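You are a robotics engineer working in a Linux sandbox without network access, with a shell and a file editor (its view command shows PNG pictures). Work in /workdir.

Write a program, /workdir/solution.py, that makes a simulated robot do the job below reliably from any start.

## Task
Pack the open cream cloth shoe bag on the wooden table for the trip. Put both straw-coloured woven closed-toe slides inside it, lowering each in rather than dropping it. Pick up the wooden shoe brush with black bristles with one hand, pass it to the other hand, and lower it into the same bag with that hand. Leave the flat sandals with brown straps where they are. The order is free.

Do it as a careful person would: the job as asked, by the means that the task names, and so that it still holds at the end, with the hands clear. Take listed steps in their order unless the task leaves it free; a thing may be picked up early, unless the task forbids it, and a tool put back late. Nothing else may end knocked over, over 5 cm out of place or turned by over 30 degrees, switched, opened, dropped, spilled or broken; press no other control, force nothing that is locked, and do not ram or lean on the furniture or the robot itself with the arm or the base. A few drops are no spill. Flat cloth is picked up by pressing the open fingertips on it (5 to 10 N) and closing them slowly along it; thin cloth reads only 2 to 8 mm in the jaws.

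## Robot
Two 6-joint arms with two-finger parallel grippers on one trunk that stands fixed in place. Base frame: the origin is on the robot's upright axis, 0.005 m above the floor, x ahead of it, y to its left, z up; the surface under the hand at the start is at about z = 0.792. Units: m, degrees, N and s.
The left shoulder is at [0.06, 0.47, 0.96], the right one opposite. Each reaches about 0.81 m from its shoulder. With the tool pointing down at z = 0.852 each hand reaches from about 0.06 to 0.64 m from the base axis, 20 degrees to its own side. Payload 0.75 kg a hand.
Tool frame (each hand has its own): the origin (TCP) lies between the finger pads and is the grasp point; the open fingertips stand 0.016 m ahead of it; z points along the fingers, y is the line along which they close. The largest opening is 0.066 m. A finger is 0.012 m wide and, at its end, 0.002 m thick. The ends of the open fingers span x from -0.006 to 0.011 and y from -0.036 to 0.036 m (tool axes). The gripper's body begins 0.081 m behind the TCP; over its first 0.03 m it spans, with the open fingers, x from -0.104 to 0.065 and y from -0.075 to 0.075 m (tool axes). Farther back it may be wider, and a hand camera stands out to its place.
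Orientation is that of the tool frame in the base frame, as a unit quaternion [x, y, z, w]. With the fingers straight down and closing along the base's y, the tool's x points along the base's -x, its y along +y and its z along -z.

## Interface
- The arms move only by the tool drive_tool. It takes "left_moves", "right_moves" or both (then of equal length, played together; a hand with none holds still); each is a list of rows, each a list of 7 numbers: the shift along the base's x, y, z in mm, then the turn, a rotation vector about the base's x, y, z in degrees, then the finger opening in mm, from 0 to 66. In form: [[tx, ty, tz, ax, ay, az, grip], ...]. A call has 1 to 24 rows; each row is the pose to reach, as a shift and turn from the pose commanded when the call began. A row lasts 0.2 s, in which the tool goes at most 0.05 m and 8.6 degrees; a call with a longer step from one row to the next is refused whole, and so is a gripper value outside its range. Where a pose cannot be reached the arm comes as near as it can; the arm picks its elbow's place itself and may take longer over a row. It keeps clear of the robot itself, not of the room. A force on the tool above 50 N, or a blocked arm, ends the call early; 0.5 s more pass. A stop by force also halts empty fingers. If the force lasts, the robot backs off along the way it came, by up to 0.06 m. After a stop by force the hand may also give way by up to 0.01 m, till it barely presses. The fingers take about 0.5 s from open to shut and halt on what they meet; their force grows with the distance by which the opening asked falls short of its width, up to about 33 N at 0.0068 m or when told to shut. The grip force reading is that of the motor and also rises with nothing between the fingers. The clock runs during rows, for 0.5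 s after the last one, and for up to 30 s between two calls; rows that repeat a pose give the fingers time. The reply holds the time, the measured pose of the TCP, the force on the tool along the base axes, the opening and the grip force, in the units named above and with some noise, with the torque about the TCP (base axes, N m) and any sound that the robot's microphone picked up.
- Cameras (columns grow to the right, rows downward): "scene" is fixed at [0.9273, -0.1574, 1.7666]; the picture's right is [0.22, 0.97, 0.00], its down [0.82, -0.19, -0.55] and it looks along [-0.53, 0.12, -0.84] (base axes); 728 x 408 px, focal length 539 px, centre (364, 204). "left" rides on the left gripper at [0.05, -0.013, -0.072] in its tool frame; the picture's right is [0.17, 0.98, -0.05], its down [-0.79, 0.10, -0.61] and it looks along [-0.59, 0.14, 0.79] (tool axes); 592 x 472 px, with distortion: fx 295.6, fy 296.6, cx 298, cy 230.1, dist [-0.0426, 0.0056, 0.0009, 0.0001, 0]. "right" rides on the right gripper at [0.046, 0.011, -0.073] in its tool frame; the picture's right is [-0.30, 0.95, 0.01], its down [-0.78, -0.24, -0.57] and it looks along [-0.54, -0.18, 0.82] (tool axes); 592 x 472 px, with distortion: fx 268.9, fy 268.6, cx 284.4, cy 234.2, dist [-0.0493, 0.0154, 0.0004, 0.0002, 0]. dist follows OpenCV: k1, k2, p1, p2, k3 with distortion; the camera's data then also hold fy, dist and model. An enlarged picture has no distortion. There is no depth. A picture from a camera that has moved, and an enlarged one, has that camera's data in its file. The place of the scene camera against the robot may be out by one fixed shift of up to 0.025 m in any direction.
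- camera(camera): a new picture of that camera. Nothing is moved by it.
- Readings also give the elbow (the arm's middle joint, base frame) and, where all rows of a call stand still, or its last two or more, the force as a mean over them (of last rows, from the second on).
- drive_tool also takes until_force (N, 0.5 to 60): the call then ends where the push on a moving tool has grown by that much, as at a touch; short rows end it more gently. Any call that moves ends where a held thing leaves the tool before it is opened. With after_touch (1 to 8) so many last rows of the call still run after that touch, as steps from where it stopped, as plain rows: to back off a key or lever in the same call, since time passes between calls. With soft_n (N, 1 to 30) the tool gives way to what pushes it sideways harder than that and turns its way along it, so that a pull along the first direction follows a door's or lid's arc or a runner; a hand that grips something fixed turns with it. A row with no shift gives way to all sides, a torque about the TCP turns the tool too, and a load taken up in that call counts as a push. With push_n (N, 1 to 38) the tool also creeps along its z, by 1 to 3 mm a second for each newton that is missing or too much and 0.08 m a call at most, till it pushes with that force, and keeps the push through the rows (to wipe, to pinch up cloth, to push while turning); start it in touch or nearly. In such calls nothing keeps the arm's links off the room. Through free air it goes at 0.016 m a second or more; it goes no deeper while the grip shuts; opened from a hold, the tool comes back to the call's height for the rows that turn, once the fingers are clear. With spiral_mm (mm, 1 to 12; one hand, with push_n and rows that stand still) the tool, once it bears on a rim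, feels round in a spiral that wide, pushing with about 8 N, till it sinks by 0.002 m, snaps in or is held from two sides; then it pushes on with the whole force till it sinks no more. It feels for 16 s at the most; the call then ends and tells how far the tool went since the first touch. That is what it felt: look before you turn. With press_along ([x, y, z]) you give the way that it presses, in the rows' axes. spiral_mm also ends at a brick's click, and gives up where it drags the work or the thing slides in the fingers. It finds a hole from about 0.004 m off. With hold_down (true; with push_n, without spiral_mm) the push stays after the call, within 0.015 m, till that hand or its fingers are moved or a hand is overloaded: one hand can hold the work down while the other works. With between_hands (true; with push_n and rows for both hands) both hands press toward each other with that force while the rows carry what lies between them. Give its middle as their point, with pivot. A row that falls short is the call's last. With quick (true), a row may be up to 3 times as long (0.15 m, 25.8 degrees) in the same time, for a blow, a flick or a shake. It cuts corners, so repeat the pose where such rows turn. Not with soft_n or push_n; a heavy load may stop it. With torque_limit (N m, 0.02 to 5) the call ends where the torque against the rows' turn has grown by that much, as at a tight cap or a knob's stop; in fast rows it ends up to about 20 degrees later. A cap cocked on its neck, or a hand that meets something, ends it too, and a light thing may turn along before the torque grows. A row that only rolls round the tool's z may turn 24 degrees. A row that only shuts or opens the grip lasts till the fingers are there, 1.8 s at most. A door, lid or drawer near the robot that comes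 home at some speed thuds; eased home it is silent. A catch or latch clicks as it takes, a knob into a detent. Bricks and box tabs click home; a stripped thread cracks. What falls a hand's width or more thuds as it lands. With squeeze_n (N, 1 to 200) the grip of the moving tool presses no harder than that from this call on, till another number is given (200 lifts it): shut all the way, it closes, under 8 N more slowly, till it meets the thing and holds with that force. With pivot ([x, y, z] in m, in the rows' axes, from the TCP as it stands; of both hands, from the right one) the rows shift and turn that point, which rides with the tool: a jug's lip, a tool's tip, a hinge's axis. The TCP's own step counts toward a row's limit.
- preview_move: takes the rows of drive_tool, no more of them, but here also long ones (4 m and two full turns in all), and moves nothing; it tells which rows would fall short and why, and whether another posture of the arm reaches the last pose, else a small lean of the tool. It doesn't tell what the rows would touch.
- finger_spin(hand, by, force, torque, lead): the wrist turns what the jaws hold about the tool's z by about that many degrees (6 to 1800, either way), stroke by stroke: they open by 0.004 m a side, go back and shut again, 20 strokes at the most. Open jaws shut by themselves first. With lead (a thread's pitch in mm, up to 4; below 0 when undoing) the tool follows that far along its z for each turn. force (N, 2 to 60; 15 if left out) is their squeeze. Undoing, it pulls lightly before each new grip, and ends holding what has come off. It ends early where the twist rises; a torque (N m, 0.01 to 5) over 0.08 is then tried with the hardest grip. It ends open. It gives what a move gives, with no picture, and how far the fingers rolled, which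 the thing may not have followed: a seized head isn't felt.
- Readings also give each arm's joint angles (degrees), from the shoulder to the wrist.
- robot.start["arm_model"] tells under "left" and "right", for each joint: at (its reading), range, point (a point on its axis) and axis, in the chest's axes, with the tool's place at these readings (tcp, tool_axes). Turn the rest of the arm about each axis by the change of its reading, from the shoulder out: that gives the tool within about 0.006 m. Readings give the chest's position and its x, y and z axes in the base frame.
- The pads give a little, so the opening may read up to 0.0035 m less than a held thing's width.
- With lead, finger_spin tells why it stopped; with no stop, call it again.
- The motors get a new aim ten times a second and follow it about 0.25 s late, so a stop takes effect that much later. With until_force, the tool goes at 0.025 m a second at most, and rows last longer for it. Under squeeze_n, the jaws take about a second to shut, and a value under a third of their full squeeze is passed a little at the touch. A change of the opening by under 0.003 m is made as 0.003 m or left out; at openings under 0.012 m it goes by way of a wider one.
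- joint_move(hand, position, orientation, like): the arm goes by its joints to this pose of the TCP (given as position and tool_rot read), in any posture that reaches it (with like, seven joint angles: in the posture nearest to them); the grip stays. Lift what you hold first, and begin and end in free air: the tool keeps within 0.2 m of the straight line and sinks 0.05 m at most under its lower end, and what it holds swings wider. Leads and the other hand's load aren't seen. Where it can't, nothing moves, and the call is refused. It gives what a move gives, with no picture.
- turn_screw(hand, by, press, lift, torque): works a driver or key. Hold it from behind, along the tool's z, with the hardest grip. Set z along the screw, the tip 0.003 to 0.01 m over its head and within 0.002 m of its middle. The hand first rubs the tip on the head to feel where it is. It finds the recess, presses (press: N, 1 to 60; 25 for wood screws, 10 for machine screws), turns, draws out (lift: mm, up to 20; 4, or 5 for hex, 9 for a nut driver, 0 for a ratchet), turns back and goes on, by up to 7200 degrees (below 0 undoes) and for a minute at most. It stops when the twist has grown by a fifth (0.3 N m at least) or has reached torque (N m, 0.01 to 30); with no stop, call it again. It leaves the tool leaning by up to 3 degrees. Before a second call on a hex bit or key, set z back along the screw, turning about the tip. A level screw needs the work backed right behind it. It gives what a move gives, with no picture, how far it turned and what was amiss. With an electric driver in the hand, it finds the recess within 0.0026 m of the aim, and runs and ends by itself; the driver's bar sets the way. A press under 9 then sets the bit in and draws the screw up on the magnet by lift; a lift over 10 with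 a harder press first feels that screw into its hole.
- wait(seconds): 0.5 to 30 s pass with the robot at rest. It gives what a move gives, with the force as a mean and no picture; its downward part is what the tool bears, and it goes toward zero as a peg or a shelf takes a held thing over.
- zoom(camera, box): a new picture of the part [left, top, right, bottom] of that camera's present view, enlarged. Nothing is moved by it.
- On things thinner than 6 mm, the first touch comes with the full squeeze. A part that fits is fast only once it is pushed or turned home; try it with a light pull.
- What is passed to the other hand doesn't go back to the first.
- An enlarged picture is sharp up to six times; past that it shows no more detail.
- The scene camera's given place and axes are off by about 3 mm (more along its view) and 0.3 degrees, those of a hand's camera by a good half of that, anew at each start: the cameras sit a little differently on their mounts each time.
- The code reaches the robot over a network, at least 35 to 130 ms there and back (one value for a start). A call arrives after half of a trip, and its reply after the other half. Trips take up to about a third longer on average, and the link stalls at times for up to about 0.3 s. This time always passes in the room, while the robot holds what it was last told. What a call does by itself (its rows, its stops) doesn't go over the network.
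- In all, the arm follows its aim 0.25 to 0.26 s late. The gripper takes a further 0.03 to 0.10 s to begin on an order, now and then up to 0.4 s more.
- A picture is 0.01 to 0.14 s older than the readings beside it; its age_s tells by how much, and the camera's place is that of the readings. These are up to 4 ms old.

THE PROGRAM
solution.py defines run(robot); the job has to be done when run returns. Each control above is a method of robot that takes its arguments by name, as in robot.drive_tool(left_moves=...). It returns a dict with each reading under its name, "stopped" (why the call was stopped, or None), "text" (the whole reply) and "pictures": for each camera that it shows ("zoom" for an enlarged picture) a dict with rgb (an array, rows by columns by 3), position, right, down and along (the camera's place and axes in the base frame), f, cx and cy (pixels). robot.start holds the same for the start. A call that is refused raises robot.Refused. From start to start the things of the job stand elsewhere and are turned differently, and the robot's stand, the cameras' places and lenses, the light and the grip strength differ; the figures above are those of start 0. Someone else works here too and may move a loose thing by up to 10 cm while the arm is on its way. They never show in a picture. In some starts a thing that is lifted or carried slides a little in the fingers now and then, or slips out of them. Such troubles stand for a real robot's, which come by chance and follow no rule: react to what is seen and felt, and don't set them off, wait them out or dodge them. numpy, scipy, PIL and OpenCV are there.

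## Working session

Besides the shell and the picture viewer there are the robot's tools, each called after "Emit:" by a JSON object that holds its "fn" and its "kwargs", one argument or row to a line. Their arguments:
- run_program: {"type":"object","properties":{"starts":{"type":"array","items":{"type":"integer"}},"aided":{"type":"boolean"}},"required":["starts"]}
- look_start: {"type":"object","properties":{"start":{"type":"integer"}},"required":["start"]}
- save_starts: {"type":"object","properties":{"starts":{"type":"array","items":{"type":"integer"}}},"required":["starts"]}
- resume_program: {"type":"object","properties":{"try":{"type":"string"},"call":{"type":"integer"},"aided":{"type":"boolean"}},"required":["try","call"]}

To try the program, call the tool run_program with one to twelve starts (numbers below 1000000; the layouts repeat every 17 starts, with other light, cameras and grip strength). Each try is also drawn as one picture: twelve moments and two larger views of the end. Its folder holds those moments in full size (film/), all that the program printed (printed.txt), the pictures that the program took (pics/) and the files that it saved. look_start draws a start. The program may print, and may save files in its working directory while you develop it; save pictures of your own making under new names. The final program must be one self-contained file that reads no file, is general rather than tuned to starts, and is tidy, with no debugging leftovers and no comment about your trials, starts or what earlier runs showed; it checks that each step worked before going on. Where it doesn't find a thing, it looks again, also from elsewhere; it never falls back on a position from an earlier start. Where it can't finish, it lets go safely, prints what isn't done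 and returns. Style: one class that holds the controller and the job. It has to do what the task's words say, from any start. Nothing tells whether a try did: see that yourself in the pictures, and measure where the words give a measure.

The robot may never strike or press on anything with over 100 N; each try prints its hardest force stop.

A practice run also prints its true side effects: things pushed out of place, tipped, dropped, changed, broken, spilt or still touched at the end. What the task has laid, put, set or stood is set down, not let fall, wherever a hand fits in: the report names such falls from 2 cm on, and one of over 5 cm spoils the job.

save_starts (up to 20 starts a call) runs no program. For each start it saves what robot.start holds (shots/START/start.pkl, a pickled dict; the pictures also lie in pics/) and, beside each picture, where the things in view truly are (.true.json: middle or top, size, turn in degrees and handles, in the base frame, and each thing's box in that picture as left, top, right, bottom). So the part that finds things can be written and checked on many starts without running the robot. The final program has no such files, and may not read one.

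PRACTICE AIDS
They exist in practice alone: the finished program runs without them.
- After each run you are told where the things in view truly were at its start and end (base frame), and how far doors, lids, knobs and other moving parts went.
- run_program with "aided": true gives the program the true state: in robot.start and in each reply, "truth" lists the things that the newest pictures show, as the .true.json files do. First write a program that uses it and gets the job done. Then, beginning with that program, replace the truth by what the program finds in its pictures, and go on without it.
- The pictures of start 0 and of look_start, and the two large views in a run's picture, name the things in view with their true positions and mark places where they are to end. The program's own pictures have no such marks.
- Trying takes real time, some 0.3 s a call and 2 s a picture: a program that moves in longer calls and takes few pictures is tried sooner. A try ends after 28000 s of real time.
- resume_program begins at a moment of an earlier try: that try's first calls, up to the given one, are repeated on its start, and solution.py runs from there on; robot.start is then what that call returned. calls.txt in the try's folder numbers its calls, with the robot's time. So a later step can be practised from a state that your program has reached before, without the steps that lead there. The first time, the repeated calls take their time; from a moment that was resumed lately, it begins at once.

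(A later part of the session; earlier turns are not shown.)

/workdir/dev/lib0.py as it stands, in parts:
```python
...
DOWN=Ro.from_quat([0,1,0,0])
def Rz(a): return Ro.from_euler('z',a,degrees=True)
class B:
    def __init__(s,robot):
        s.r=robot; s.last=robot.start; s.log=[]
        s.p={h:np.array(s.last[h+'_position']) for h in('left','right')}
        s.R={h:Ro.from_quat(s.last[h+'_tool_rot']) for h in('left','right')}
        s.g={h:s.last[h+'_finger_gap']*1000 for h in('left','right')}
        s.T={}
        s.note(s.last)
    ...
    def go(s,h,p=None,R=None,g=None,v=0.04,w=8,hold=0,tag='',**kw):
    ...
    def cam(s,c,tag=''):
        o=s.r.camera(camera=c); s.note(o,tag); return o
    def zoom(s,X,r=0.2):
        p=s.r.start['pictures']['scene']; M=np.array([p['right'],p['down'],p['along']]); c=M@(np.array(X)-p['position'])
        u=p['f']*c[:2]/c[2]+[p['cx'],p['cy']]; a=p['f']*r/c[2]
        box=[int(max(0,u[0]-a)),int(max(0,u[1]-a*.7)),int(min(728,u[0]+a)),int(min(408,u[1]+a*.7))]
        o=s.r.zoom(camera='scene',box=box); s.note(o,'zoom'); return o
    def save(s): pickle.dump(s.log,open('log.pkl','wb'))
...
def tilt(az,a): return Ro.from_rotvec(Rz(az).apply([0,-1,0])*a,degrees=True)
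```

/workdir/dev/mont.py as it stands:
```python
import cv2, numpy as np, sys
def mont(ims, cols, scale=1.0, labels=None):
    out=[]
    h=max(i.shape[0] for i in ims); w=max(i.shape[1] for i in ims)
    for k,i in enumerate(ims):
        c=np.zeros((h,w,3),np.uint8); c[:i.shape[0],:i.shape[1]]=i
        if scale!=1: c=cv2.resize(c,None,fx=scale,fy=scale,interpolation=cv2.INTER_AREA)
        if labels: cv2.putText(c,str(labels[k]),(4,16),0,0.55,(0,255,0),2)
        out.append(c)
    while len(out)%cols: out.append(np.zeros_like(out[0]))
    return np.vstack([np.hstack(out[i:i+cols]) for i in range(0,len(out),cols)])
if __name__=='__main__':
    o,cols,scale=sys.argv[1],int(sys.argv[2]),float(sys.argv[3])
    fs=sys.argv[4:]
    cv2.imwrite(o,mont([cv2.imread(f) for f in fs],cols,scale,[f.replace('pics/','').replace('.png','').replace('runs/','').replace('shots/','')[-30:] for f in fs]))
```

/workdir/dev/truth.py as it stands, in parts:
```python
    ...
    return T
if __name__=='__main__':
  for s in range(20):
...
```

View /tmp/a.jpg

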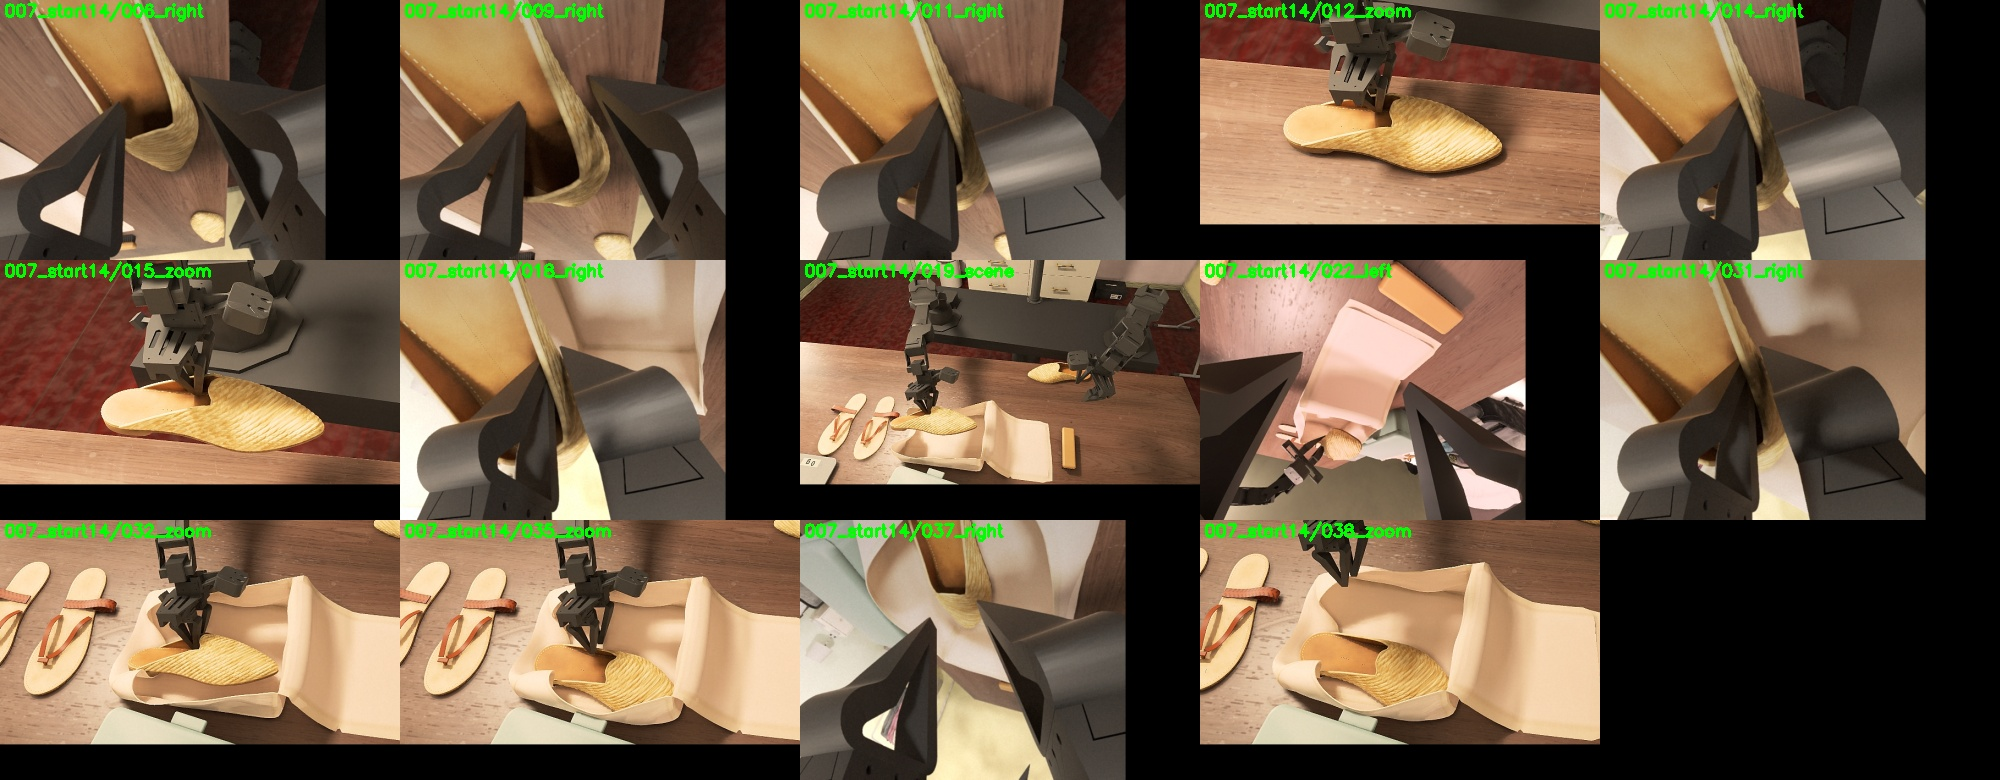

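```bash
cd /workdir; cat >> dev/lib0.py <<'E'
def lean(h,p,R,lim=0.585):
    S=np.array([0.06,0.47 if h=='left' else -0.47,0.96]); d=np.array(p)-S; az=np.degrees(np.arctan2(d[1],d[0]))
    for a in range(0,80):
        Q=tilt(az,a)*R
        if np.linalg.norm(d-0.2*Q.apply([0,0,1]))<lim: break
    return Q
def azim(h,p): return np.degrees(np.arctan2(p[1]-(0.47 if h=='left' else -0.47),p[0]-0.06))
E
cat > dev/e4.py <<'E'
def run(robot):
    b=B(robot); b.show=lambda h,tag='': None
    yw={'left':0,'right':0}
    def view(h,p,yaw,t,tag,g=66):
        a=azim(h,p); yaw=a+np.clip((yaw-a+180)%360-180,-165,165)
        if abs(yaw-yw[h])>120:
            m=(b.p[h]+p)/2; m[2]=max(b.p[h][2],p[2]); b.go(h,m,lean(h,m,Rz((yaw+yw[h])/2)*DOWN),g=g)
        yw[h]=yaw
        b.go(h,p,lean(h,p,Rz(yaw)*tilt(0,t)*DOWN),g=g,hold=1)
        if tag: b.cam(h,tag)
    try:
        z=b.T['shoe brush']['foot_top_z'][0]; bag=np.array(b.T['shoe bag']['centre']); y0=bag[1]
        view('left',[0.27,0.22,z+0.29],-10,0,'survey')
        view('left',[0.40,0.27,z+0.29],-10,5,'survey')
        view('right',[0.27,-0.15,z+0.29],12,0,'survey')
        view('right',[0.27,-0.3,z+0.29],12,0,'survey')
        view('right',[bag[0]-0.2,y0-0.16,z+0.29],12,15,'bag')
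        view('right',[bag[0]-0.14,y0-0.04,z+0.29],12,20,'bag')
        view('right',[bag[0]-0.0,y0-0.2,z+0.27],110,0,'bag')
        view('right',[0.2,-0.3,z+0.33],0,0,'')
        view('left',[0.2,0.3,z+0.33],0,0,'')
        b.cam('scene','scene')
        for n in('left woven slide','right woven slide','shoe brush'):
            b.zoom(b.T[n]['centre']); b.log[-1]=('zoom '+n,b.log[-1][1])
        for n in('left woven slide','right woven slide'):
            t=b.T[n]; c=np.array(t['centre']); h='right' if c[1]<0 else 'left'
            for dx,dz in((-0.05,0.2),(-0.03,0.1)):
                t=b.T[n]; c=np.array(t['centre']); g=c+Rz(t['yaw']).apply([dx,0.028*(1 if n[0]=='l' else -1)*(dz<.15),0])
                view(h,[g[0],g[1],z+dz],t['yaw'],0,'hover '+n,g=66 if dz>.15 else 46)
            view(h,[0.22,0.3 if h=='left' else -0.3,z+0.3],0,0,'')
        n='shoe brush'; h='left'
        for dx,dz,tl in((-0.05,0.17,0),(-0.06,0.09,38)):
            t=b.T[n]; c=np.array(t['centre']); yaw=(t['yaw']+70)%180-70
            g=c+Rz(yaw).apply([dx,0,0]); view(h,[g[0],g[1],z+dz],yaw,tl,'hover '+n)
    finally: b.save()
E
cat dev/lib0.py dev/e4.py > solution.py
```

```text
(no output)
```

Emit:
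{"fn": "run_program", "kwargs": {
  "starts": [3,4,5,7],
  "aided": true
}}

```text
start 3: the program ran to its end; ended at 44 s after 34 calls; force stops 0; side effects: slide l lies mostly off the cloth; slide r lies mostly off the cloth; shoe brush lies mostly off the cloth; picture: runs/008_start3/film.png
truly, at the start (base frame, m): left woven slide middle [0.353, -0.303, 0.828], turned -118.0 degrees; shoe bag middle [0.658, -0.066, 0.83]; right woven slide middle [0.415, 0.229, 0.828], turned 101.0 degrees; shoe brush middle [0.693, 0.325, 0.816], turned 43.0 degrees
truly, at the end (base frame, m): left woven slide middle [0.353, -0.303, 0.828], turned -118.0 degrees; shoe bag middle [0.658, -0.066, 0.83]; right woven slide middle [0.415, 0.229, 0.828], turned 101.0 degrees; shoe brush middle [0.693, 0.325, 0.816], turned 43.0 degrees; trinket box lid middle [0.64, 0.585, 0.877], turned 113.0 degrees; trinket box middle [0.64, 0.585, 0.828], turned 113.0 degrees
truly, parts that move: wash case lid turns from 0 (shut) to 110 (open) degrees: -0 at the start, -0 to -0 on the way, -0 at the end

start 4: the program ran to its end; ended at 39 s after 34 calls; force stops 0; side effects: slide l lies mostly off the cloth; slide r lies mostly off the cloth; shoe brush lies mostly off the cloth; picture: runs/008_start4/film.png
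truly, at the start (base frame, m): left woven slide middle [0.361, -0.293, 0.836], turned 75.0 degrees; shoe bag middle [0.67, -0.12, 0.841]; right woven slide middle [0.386, 0.129, 0.836], turned 97.0 degrees; shoe brush middle [0.61, 0.278, 0.827], turned -133.0 degrees
truly, at the end (base frame, m): left woven slide middle [0.361, -0.293, 0.836], turned 75.0 degrees; shoe bag middle [0.67, -0.12, 0.841]; right woven slide middle [0.386, 0.129, 0.836], turned 97.0 degrees; shoe brush middle [0.61, 0.278, 0.827], turned -133.0 degrees; water bottle middle [0.528, 0.497, 0.918], turned 43.0 degrees; lid middle [0.528, 0.497, 1.029], turned 43.0 degrees; trinket box lid middle [0.766, 0.476, 0.888], turned 46.0 degrees; trinket box middle [0.766, 0.476, 0.839], turned 46.0 degrees; lid middle [0.444, -0.572, 0.958], turned -112.0 degrees; deodorant can middle [0.444, -0.572, 0.887], turned -112.0 degrees
truly, parts that move: wash case lid turns from 0 (shut) to 110 (open) degrees: -0 at the start, -0 to -0 on the way, -0 at the end

start 5: the program ran to its end; ended at 38 s after 34 calls; force stops 0; side effects: slide l lies mostly off the cloth; slide r lies mostly off the cloth; shoe brush lies mostly off the cloth; picture: runs/008_start5/film.png
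truly, at the start (base frame, m): left woven slide middle [0.341, -0.243, 0.844], turned -106.0 degrees; shoe bag middle [0.647, -0.193, 0.85]; right woven slide middle [0.397, 0.11, 0.844], turned 43.0 degrees; shoe brush middle [0.627, 0.229, 0.837], turned -66.0 degrees
truly, at the end (base frame, m): left woven slide middle [0.341, -0.243, 0.844], turned -106.0 degrees; shoe bag middle [0.647, -0.193, 0.85]; right woven slide middle [0.397, 0.11, 0.844], turned 43.0 degrees; shoe brush middle [0.627, 0.229, 0.837], turned -66.0 degrees; lid middle [0.716, 0.369, 0.911], turned 133.0 degrees; pill bottle middle [0.716, 0.369, 0.866], turned 133.0 degrees
truly, parts that move: wash case lid turns from 0 (shut) to 110 (open) degrees: -0 at the start, -0 to -0 on the way, -0 at the end

start 7: the program ran to its end; ended at 43 s after 36 calls; force stops 0; side effects: slide l lies mostly off the cloth; slide r lies mostly off the cloth; shoe brush lies mostly off the cloth; picture: runs/008_start7/film.png
truly, at the start (base frame, m): left woven slide middle [0.33, -0.062, 0.75], turned 173.0 degrees; shoe bag middle [0.578, -0.029, 0.752]; right woven slide middle [0.229, 0.146, 0.75], turned 94.0 degrees; shoe brush middle [0.454, 0.355, 0.738], turned -63.0 degrees
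truly, at the end (base frame, m): left woven slide middle [0.33, -0.062, 0.75], turned 173.0 degrees; shoe bag middle [0.578, -0.029, 0.752]; right woven slide middle [0.229, 0.146, 0.75], turned 94.0 degrees; shoe brush middle [0.454, 0.355, 0.738], turned -63.0 degrees; deodorant can middle [0.619, 0.426, 0.793], turned 109.0 degrees; lid middle [0.619, 0.426, 0.857], turned 109.0 degrees; left sandal plait middle [0.527, -0.351, 0.732], its own corners [[0.523, -0.407, 0.73], [0.539, -0.406, 0.73], [0.535, -0.351, 0.73], [0.519, -0.352, 0.73]], 77% lying open
truly, parts that move: wash case lid turns from 0 (shut) to 110 (open) degrees: -0 at the start, -0 to -0 on the way, -0 at the end
```

```bash
cd /workdir; python3 dev/mont.py /tmp/a.jpg 5 0.55 $(ls runs/008_start4/pics/*.png | grep -v 000_)
```

```text
(no output)
```

View /tmp/a.jpg

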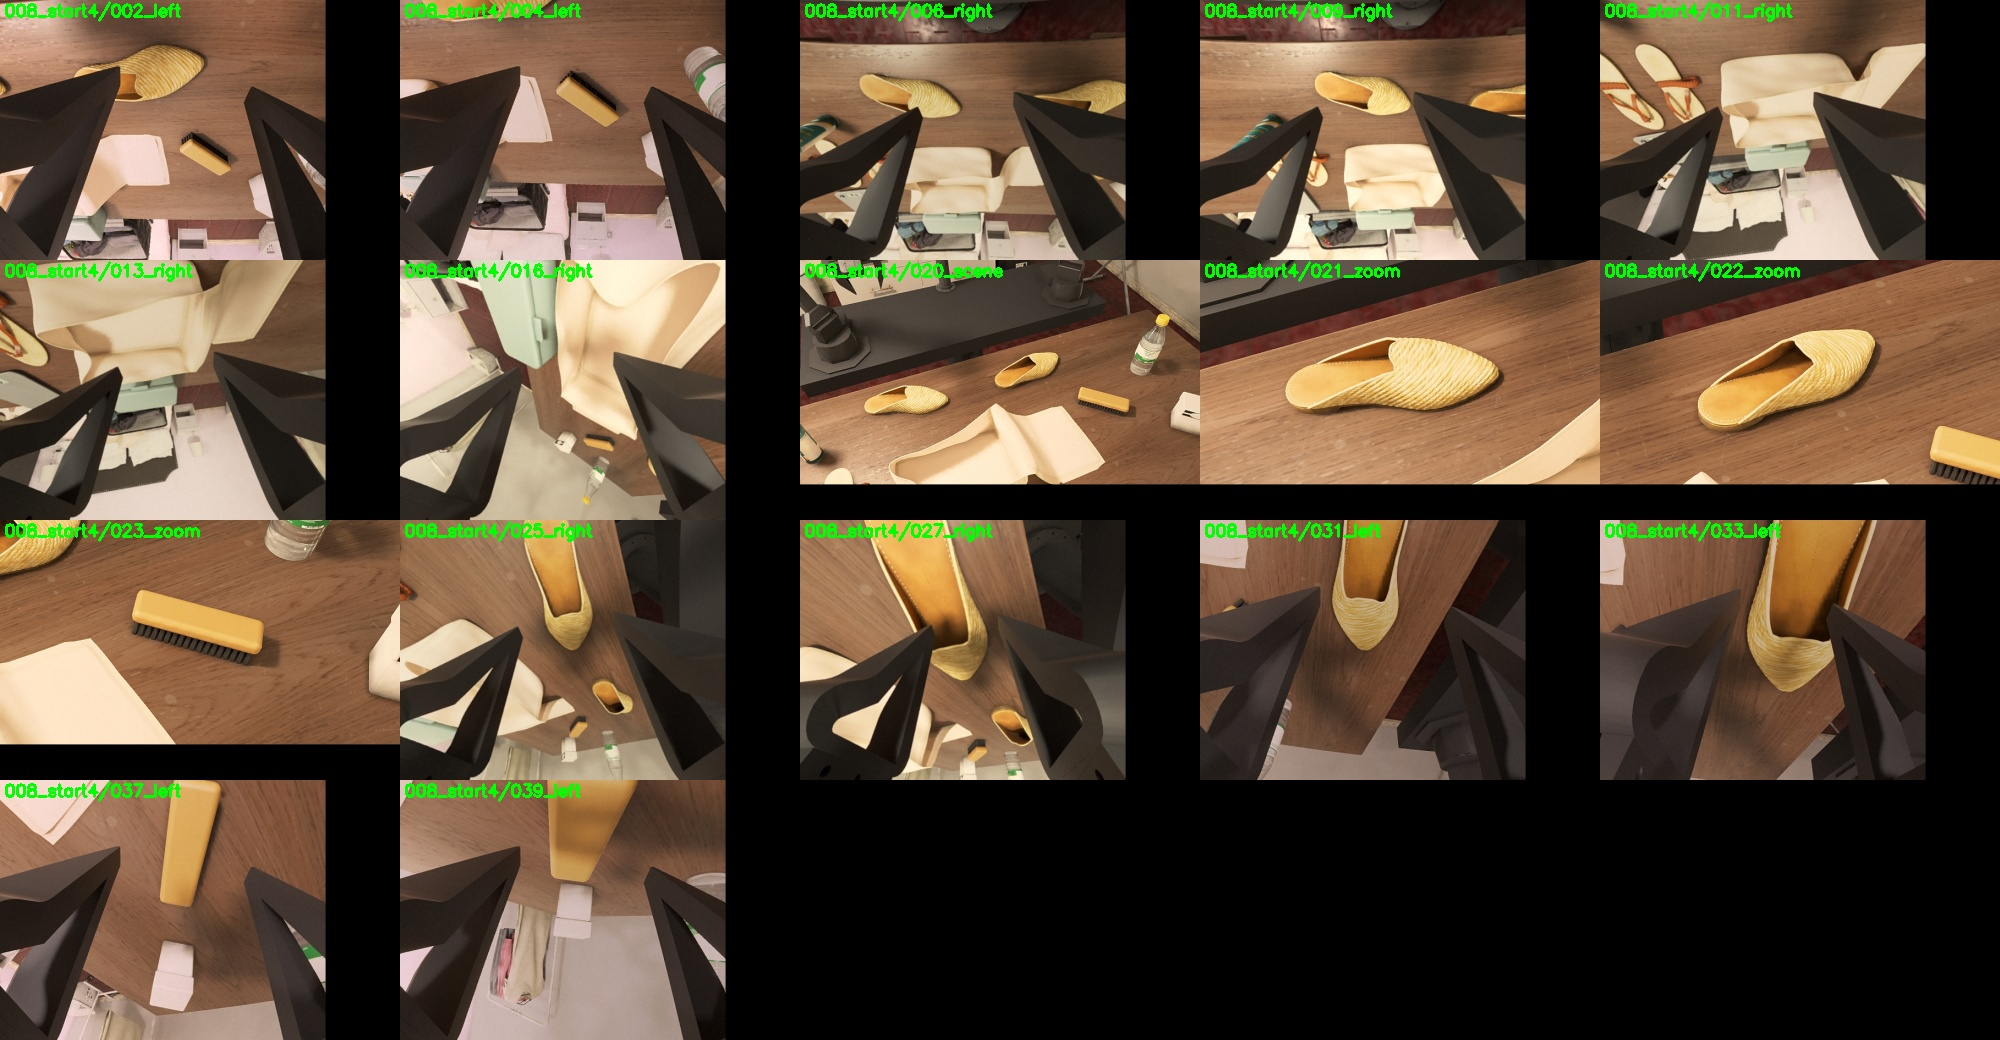

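```bash
cd /workdir; cat > dev/vis0.py <<'E'
import numpy as np, cv2, pickle
from scipy.spatial.transform import Rotation as Ro
class V:
    def __init__(s,p,name='',tag=''):
        s.rgb=p['rgb']; s.o=np.array(p['position']); s.M=Ro.from_matrix(np.array([p['right'],p['down'],p['along']])).as_matrix()
        s.K=np.array([[p['f'],0,p['cx']],[0,p.get('fy',p['f']),p['cy']],[0,0,1]]); s.d=np.array(p.get('dist',np.zeros(5)),float); s.name=name; s.tag=tag
    def proj(s,X,o=None,M=None):
        c=(np.asarray(X)-(s.o if o is None else o))@(s.M if M is None else M).T
        z=np.maximum(c[...,2],1e-3); x,y=c[...,0]/z,c[...,1]/z
        k1,k2,p1,p2,_=s.d; r=np.minimum(x*x+y*y,3); g=1+k1*r+k2*r*r
        return np.stack([s.K[0,0]*(x*g+(2*p1*x*y+p2*(r+2*x*x))*(r<3))+s.K[0,2],s.K[1,1]*(y*g+(p1*(r+2*y*y)+2*p2*x*y)*(r<3))+s.K[1,2]],-1)
    def ray(s,u):
        n=cv2.undistortPoints(np.asarray(u,float).reshape(-1,1,2),s.K,s.d).reshape(-1,2)
        return np.c_[n,np.ones(len(n))]@s.M
    def hit(s,u,z):
        r=s.ray(u); return s.o+r*((z-s.o[2])/r[:,2])[:,None]
    def top(s,z,x0=0.1,x1=0.95,y0=-0.75,y1=0.65,res=0.001):
        X,Y=np.meshgrid(np.arange(x0,x1,res),np.arange(y0,y1,res),indexing='ij')
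        u=s.proj(np.stack([X,Y,np.full_like(X,z)],-1)).astype(np.float32)
        return cv2.remap(s.rgb,u[...,0],u[...,1],cv2.INTER_CUBIC)
def load(d):
    L=pickle.load(open(f'/workdir/runs/{d}/log.pkl','rb')); out=[]; T={}; rd=None
    for tag,o in L:
        for t in o.get('truth',[]): T[t['name']]=t
        if 'time_s' in o: rd=o
        for n,p in o['pictures'].items():
            v=V(p,n,tag); v.T=dict(T); v.rd=rd; v.start=L[0][1]; out.append(v)
    return out
E
cat > dev/a3.py <<'E'
from vis0 import *
from mont import mont
vs=load('008_start5'); z=vs[0].T['shoe brush']['foot_top_z'][0]
ims=[]
for v in [vs[i] for i in(0,3,4,5,7,11)]:
    t=v.top(z,0.15,0.85,-0.55,0.45); g=np.log(cv2.cvtColor(t,cv2.COLOR_RGB2GRAY).astype(np.float32)+10)
    hp=cv2.GaussianBlur(g,None,1)-cv2.GaussianBlur(g,None,6)
    ims.append(cv2.cvtColor(np.clip(128+hp*2000,0,255).astype(np.uint8),cv2.COLOR_GRAY2BGR))
cv2.imwrite('/tmp/a.jpg',mont(ims,3,0.62))
E
cd dev; python3 a3.py
```

```text
(no output)
```

View /tmp/a.jpg

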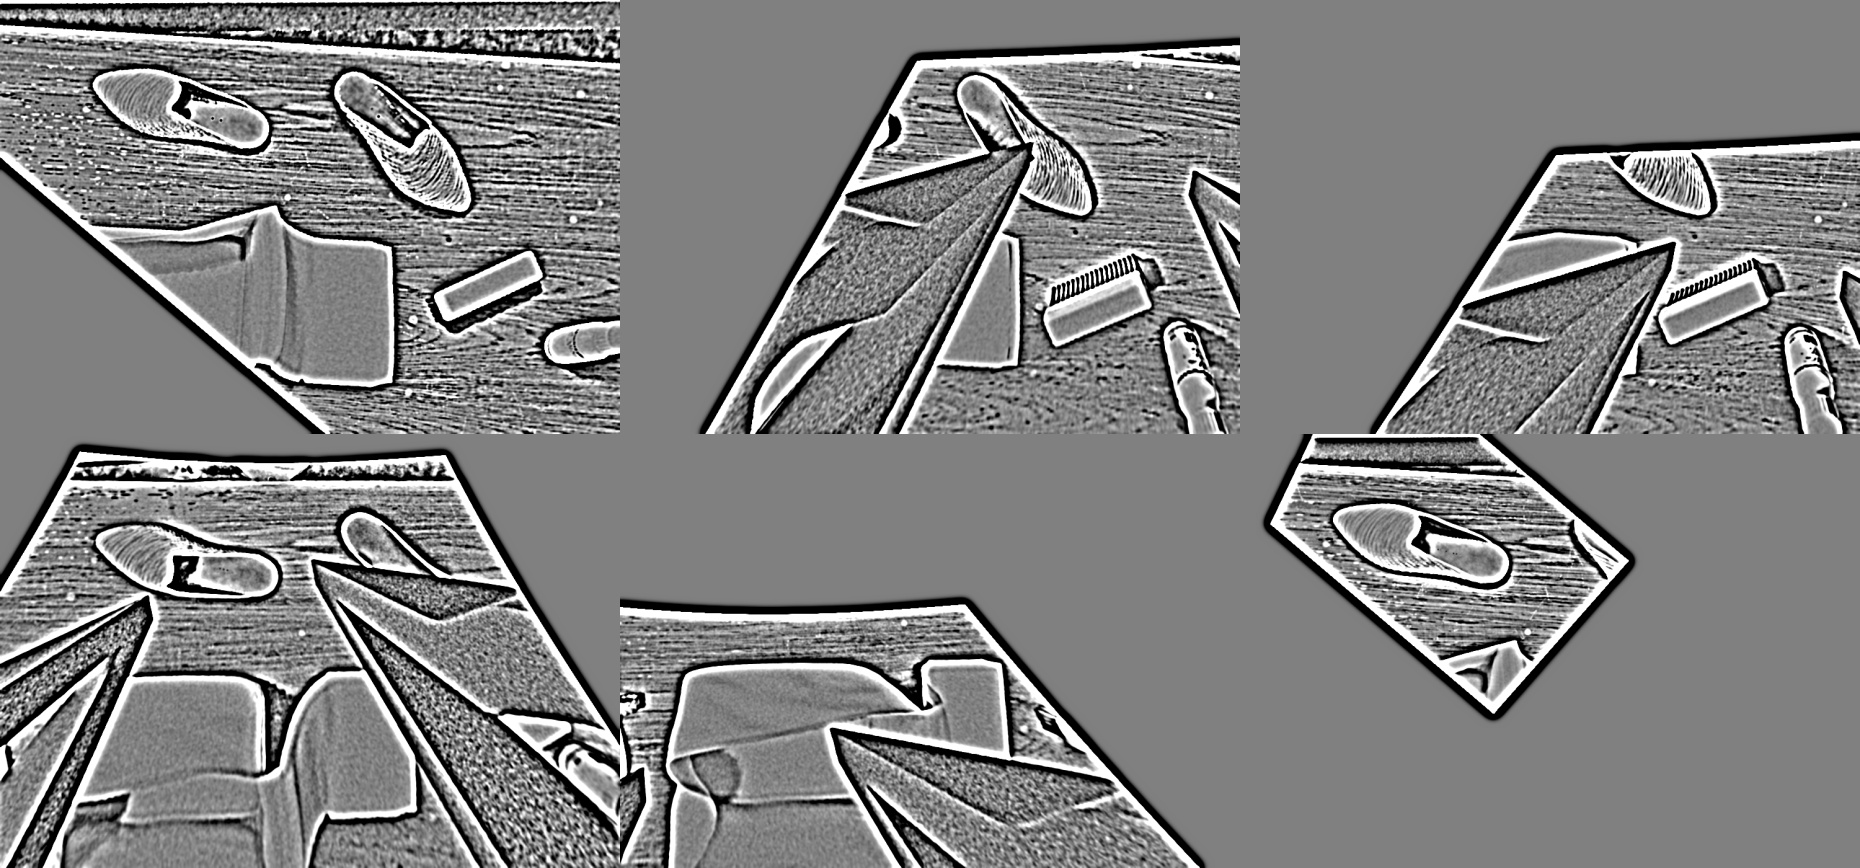

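```bash
cd /workdir; cat > dev/reg0.py <<'E'
from vis0 import *
from scipy.optimize import least_squares
import time
RES=0.0015; X0,Y0=0.1,-0.8
GX,GY=np.meshgrid(np.arange(X0,0.95,RES),np.arange(Y0,0.7,RES),indexing='ij')
def grain(v,z):
    u=v.proj(np.stack([GX,GY,np.full_like(GX,z)],-1)).astype(np.float32)
    g=cv2.cvtColor(v.rgb,cv2.COLOR_RGB2GRAY).astype(np.float32)
    px=v.K[0,0]*RES/((v.o[2]-z)*1.2)
    if px>1.3: g=cv2.GaussianBlur(g,None,0.4*px)
    t=cv2.remap(g,u[...,0],u[...,1],cv2.INTER_LINEAR)
    c=cv2.GaussianBlur(v.rgb.astype(np.float32),None,1.5)
    ok=((c[...,0]-c[...,2]>14)&(c[...,1]>35)&(c[...,0]<250)).astype(np.uint8)
    ok=cv2.remap(ok,u[...,0],u[...,1],cv2.INTER_NEAREST)
    l=np.log(t+10); hp=cv2.GaussianBlur(l,None,0.9)-cv2.GaussianBlur(l,None,3.5)
    ok=cv2.erode(ok&(np.abs(hp)<0.1),np.ones((7,7),np.uint8)).astype(np.float32)
    hp*=ok
    sd=np.sqrt(cv2.GaussianBlur(hp*hp,None,8)/(cv2.GaussianBlur(ok,None,8)+1e-3))
    return hp/(sd+0.003),ok
def match(a,oka,b,S,P=20,step=16,thr=0.3):
    out=[]; cov=cv2.blur(oka,(2*P+1,2*P+1)); bp=np.pad(b,S+P)
    for i in range(P,a.shape[0]-P,step):
        for j in range(P,a.shape[1]-P,step):
            if cov[i,j]<0.6: continue
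            t=a[i-P:i+P+1,j-P:j+P+1]
            r=cv2.matchTemplate(bp[i:i+2*(S+P)+1,j:j+2*(S+P)+1],t,cv2.TM_CCORR)/(t*t).sum()
            _,m,_,(x,y)=cv2.minMaxLoc(r)
            if m<thr or min(x,y)==0 or max(x,y)==2*S: continue
            sub=lambda a,b,c:(a-c)/(2*(a+c-2*b)-1e-9)
            out.append((i,j,i+y-S+sub(*r[y-1:y+2,x]),j+x-S+sub(*r[y,x-1:x+2]),m))
    o=np.array(out).reshape(-1,5); return o[:,:2]*RES+[X0,Y0],o[:,2:4]*RES+[X0,Y0],o[:,4]
def register(v,ref,z):
    info=[]
    for S,thr in((45,0.004),(6,0.002),(4,0.0015)):
        a,ok=grain(v,z); p,q,m=match(a,ok,ref,S)
        if len(p)<8: return None
        H,inl=cv2.findHomography(p,q,cv2.RANSAC,thr); inl=inl.ravel()>0; info.append((int(inl.sum()),len(p)))
        if inl.sum()<8: return None
        u=v.proj(np.c_[p[inl],np.full(inl.sum(),z)]); r=v.ray(u); Q=q[inl]
        def res(x):
            d=Ro.from_rotvec(x[:3]).apply(r); o=v.o+x[3:]
            return np.r_[(o[:2]+d[:,:2]*((z-o[2])/d[:,2])[:,None]-Q).ravel()/0.001,x[3:]/0.02]
        x=least_squares(res,np.zeros(6),loss='soft_l1').x
        v.o=v.o+x[3:]; v.M=v.M@Ro.from_rotvec(x[:3]).as_matrix().T
    return info,res(x)[:-3].std()
if __name__=='__main__':
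  import sys
  for d in sys.argv[1:]:
    vs=load(d); z=vs[0].T['shoe brush']['foot_top_z'][0]
    ref,_=grain([v for v in vs if v.name=='scene'][-1],z); print(d)
    for v in sorted(vs,key=lambda v:v.name):
        if v.name in('left','right'):
            o,M=v.o.copy(),v.M.copy(); t=time.time(); r=register(v,ref,z)
            if r is None: print(v.name,v.tag,'fail'); continue
            E=Ro.from_matrix(v.M.T@M); tcp=np.array(v.rd[v.name+'_position']); Rt=Ro.from_quat(v.rd[v.name+'_tool_rot'])
            print(f'{v.name:5s} {v.tag[:12]:12s}',tcp.round(2),'dtcp',((v.o+E.apply(tcp-o)-tcp)*1000).round(0),'rot',E.as_rotvec(degrees=True).round(1),'tool',Rt.inv().apply(E.as_rotvec(degrees=True)).round(1),r[0][0],r[0][2],round(r[1],2),round(time.time()-t,1))
E
cd dev; python3 reg0.py 008_start5 008_start4 008_start3
```

```text
008_start5
left               [0.28 0.08 1.12] dtcp [ -9. -20.   2.] rot [-0.2 -1.7  1.9] tool [ 0.2 -1.7 -2. ] (294, 343) (325, 333) 0.37 0.5
left  survey       [0.27 0.22 1.1 ] dtcp [ -7. -19.   2.] rot [ 0.3 -1.8  1.5] tool [-0.6 -1.7 -1.6] (339, 399) (369, 374) 0.41 0.6
left  survey       [0.4  0.27 1.11] dtcp [ -8. -17.   1.] rot [ 0.9 -1.6  1.6] tool [-1.3 -1.4 -1.5] (280, 306) (304, 305) 0.31 0.5
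left  hover right  [0.36 0.08 1.02] dtcp [ -9. -21.   3.] rot [ 0.1 -1.6  1.4] tool [ 1.  -1.2 -1.4] (274, 392) (310, 324) 0.36 0.5
left  hover right  [0.39 0.07 0.92] dtcp [ -8. -22.   2.] rot [ 0.2 -1.6  1.1] tool [ 1.  -1.3 -1.1] (153, 303) (202, 237) 0.46 0.5
left  hover shoe b [0.6  0.28 0.98] dtcp [ -7. -18.   0.] rot [ 1.  -1.5  1.5] tool [-2.   0.5 -1.2] (116, 160) (121, 129) 0.44 0.5
left  hover shoe b [0.6  0.29 0.89] dtcp [ -9. -19.  -3.] rot [ 1.7 -0.3  0.6] tool [-1.2  1.4  0. ] (31, 120) (27, 38) 0.66 0.6
right              [ 0.31 -0.16  1.12] dtcp [ -6. -18.   5.] rot [ 1.3  0.6 -3.2] tool [-1.3  0.6  3.2] (89, 185) (91, 108) 0.96 0.5
right survey       [ 0.27 -0.15  1.1 ] dtcp [ -7. -18.   5.] rot [ 1.2  0.7 -3.5] tool [-1.4  0.5  3.4] (127, 217) (137, 154) 0.46 0.5
right survey       [ 0.27 -0.3   1.1 ] dtcp [-11. -22.  -2.] rot [ 2.4 -0.6 -3.3] tool [-2.3 -1.1  3.3] (82, 174) (102, 129) 0.99 0.5
right bag          [ 0.44 -0.36  1.11] dtcp [ -5. -18.   3.] rot [ 2.5  0.2 -3.3] tool [-1.6 -0.4  3.8] (36, 94) (49, 57) 0.63 0.4
right bag          [ 0.51 -0.24  1.1 ] dtcp [ -7. -17.   4.] rot [ 2.6  0.1 -3.1] tool [-1.3 -0.4  3.8] (43, 96) (66, 69) 0.61 0.4
right bag          [ 0.64 -0.39  1.08] dtcp [ -5. -18.   4.] rot [ 2.9  0.3 -2.7] tool [ 0.4 -1.4  3.7] (37, 458) (123, 190) 11.87 0.7
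right hover left w [ 0.35 -0.2   1.02] dtcp [  3. -20.  -3.] rot [ 1.1  3.7 -3.6] tool [4.  0.  3.5] (51, 107) (50, 67) 0.74 0.3
right hover left w [ 0.37 -0.22  0.92] dtcp [-12. -17.   5.] rot [ 0.5 -1.5 -3.6] tool [-1.3  0.9  3.7] (26, 55) (27, 40) 1.06 0.2
008_start4
left               [0.28 0.09 1.11] dtcp [-21.  -7.   8.] rot [-2.  -0.4 -1.9] tool [ 2.  -0.4  1.9] (212, 276) (220, 231) 0.81 0.4
left  survey       [0.27 0.22 1.09] dtcp [-21.  -4.   8.] rot [-2.1 -0.6 -1.8] tool [ 1.9 -1.   1.8] (225, 284) (249, 267) 0.69 0.5
left  survey       [0.4  0.27 1.1 ] dtcp [-17.  -2.   6.] rot [-1.6 -1.3 -1.8] tool [ 1.5 -1.6  1.7] (181, 213) (200, 208) 0.53 0.4
left  hover right  [0.39 0.08 1.01] dtcp [-15. -10.   6.] rot [-1.4  0.2 -1.3] tool [-0.3  1.4  1.3] (174, 195) (189, 192) 0.45 0.3
left  hover right  [0.42 0.1  0.91] dtcp [-16. -10.   4.] rot [-1.4 -0.2 -1.1] tool [0.  1.4 1. ] (128, 163) (131, 138) 0.42 0.3
left  hover shoe b [0.57 0.24 0.98] dtcp [-13.  -5.   7.] rot [-1.1 -1.  -1.6] tool [1.6 0.3 1.5] (112, 144) (125, 130) 0.46 0.3
left  hover shoe b [0.57 0.24 0.9 ] dtcp [-15.  -6.   2.] rot [-0.8  0.4 -2.1] tool [1.5 0.9 1.5] (67, 124) (67, 77) 0.43 0.3
right              [ 0.27 -0.12  1.11] dtcp [-25.  -9.   8.] rot [ 2.4  2.6 -2. ] tool [-2.4  2.6  1.9] (126, 199) (140, 156) 0.75 0.5
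right survey       [ 0.27 -0.15  1.09] dtcp [-25. -11.   8.] rot [ 2.8  2.5 -2.3] tool [-3.3  1.9  2.3] (115, 185) (127, 150) 0.67 0.5
right survey       [ 0.27 -0.3   1.09] dtcp [-24.  -7.   7.] rot [ 3.1  1.9 -2.5] tool [-3.5  1.2  2.4] (89, 176) (103, 122) 0.65 0.5
right bag          [ 0.46 -0.28  1.1 ] dtcp [-15. -11.   4.] rot [ 4.4  1.9 -2.5] tool [-3.9  0.9  3.6] (28, 102) (43, 53) 0.54 0.4
right bag          [ 0.53 -0.16  1.09] dtcp [-16. -12.   8.] rot [ 4.   2.3 -2. ] tool [-3.3  1.3  3.6] (45, 100) (85, 85) 0.58 0.4
right bag          [ 0.67 -0.32  1.07] dtcp [-99.  29.  -3.] rot [-2.  -4.7 -4.6] tool [3.5 5.4 2.2] (14, 385) (10, 29) 5.48 0.7
right hover left w [ 0.34 -0.34  1.01] dtcp [-18. -12.   6.] rot [ 3.8  1.6 -3.6] tool [-2.6 -3.4  3.4] (64, 506) (225, 349) 1.4 0.8
right hover left w [ 0.32 -0.32  0.91] dtcp [-17. -13.   3.] rot [ 3.6  2.2 -4.5] tool [-3.  -3.   4.5] (18, 359) (75, 114) 3.97 0.6
008_start3
left               [0.26 0.13 1.1 ] dtcp [-14.  23.  11.] rot [ 3.1 -1.  -0.2] tool [-3.1 -1.   0.2] (229, 395) (351, 370) 0.46 0.5
left  survey       [0.27 0.22 1.08] dtcp [-15.  26.  11.] rot [ 3.2 -0.5 -0.5] tool [-3.3  0.1  0.5] (250, 376) (328, 343) 0.48 0.5
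left  survey       [0.4  0.27 1.08] dtcp [-18.  26.  11.] rot [ 3.3  0.6 -0.4] tool [-3.1  1.1  0.7] (254, 340) (298, 313) 0.4 0.4
left  hover right  [0.42 0.18 0.99] dtcp [-12.  20.   8.] rot [ 3.6  0.2 -0.8] tool [ 0.5 -3.6  0.8] (101, 205) (179, 186) 0.4 0.3
left  hover right  [0.45 0.2  0.9 ] dtcp [-13.  19.   7.] rot [ 3.5  0.4 -1.5] tool [ 0.3 -3.5  1.6] (50, 120) (124, 128) 0.48 0.3
left  hover shoe b [0.65 0.29 0.96] dtcp [-19.  19.   5.] rot [ 3.3  1.3 -0.6] tool [-3.1 -0.9  1.5] (121, 154) (155, 160) 0.33 0.3
left  hover shoe b [0.65 0.29 0.88] dtcp [-17.  17.   8.] rot [3.4 0.2 0.2] tool [-2.2 -2.1  1.5] (38, 145) (108, 125) 0.5 0.3
right              [ 0.28 -0.09  1.1 ] dtcp [-20.  18.   5.] rot [2.  0.9 2.2] tool [-2.   0.9 -2.2] (192, 346) (207, 242) 0.48 0.6
right survey       [ 0.27 -0.15  1.08] dtcp [-20.  17.   5.] rot [2.  0.8 2. ] tool [-2.1  0.3 -2. ] (205, 398) (212, 245) 0.5 0.6
right survey       [ 0.27 -0.3   1.09] dtcp [-18.  16.   3.] rot [2.1 0.2 2. ] tool [-2.  -0.3 -2.1] (123, 306) (131, 157) 0.58 0.6
right bag          [ 0.46 -0.23  1.09] dtcp [-18.  16.   2.] rot [ 1.4 -0.6  2.1] tool [-1.8 -0.8 -1.7] (33, 184) (46, 54) 0.57 0.5
right bag          [ 0.52 -0.11  1.08] dtcp [-18.  16.   5.] rot [ 1.1 -0.2  2.1] tool [-1.8 -0.3 -1.4] (102, 216) (116, 133) 0.29 0.5
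right bag          [ 0.66 -0.27  1.06] dtcp [-12.  13.   4.] rot [ 0.7 -1.2  1.7] tool [ 1.3 -1.1 -1.3] (292, 603) (274, 377) 0.79 0.6
right hover left w [ 0.37 -0.26  1.  ] dtcp [-15.  20.   3.] rot [ 2.1 -0.1  1.8] tool [ 0.9  1.9 -1.8] (53, 127) (61, 75) 0.47 0.3
right hover left w [ 0.39 -0.29  0.9 ] dtcp [-14.  21.   0.] rot [ 1.8 -0.2  1.6] tool [ 0.6  1.7 -1.6] (40, 79) (40, 54) 2.27 0.2
```

```bash
cd /workdir; python3 - <<'E'
s=open('dev/e4.py').read()
a=s.index("        view('left',[0.27"); b=s.index("        b.cam('scene','scene')")
s=s[:a]+"""        view('left',[0.40,0.22,z+0.27],-10,5,'survey')
        view('right',[bag[0]-0.17,y0-0.08,z+0.30],12,15,'bag')
        view('right',[bag[0]-0.09,y0-0.08,z+0.28],175,0,'bag')
        view('right',[0.22,-0.25,z+0.32],12,0,'survey')
        view('left',[0.22,0.2,z+0.32],-10,0,'survey')
"""+s[b:]
s=s.replace("((-0.05,0.2),(-0.03,0.1))","((-0.11,0.2),(-0.03,0.1))").replace("((-0.05,0.17,0),(-0.06,0.09,38))","((-0.07,0.17,0),(-0.08,0.08,38))")
open('dev/e4.py','w').write(s)
E
cat dev/lib0.py dev/e4.py > solution.py
```

```text
(no output)
```

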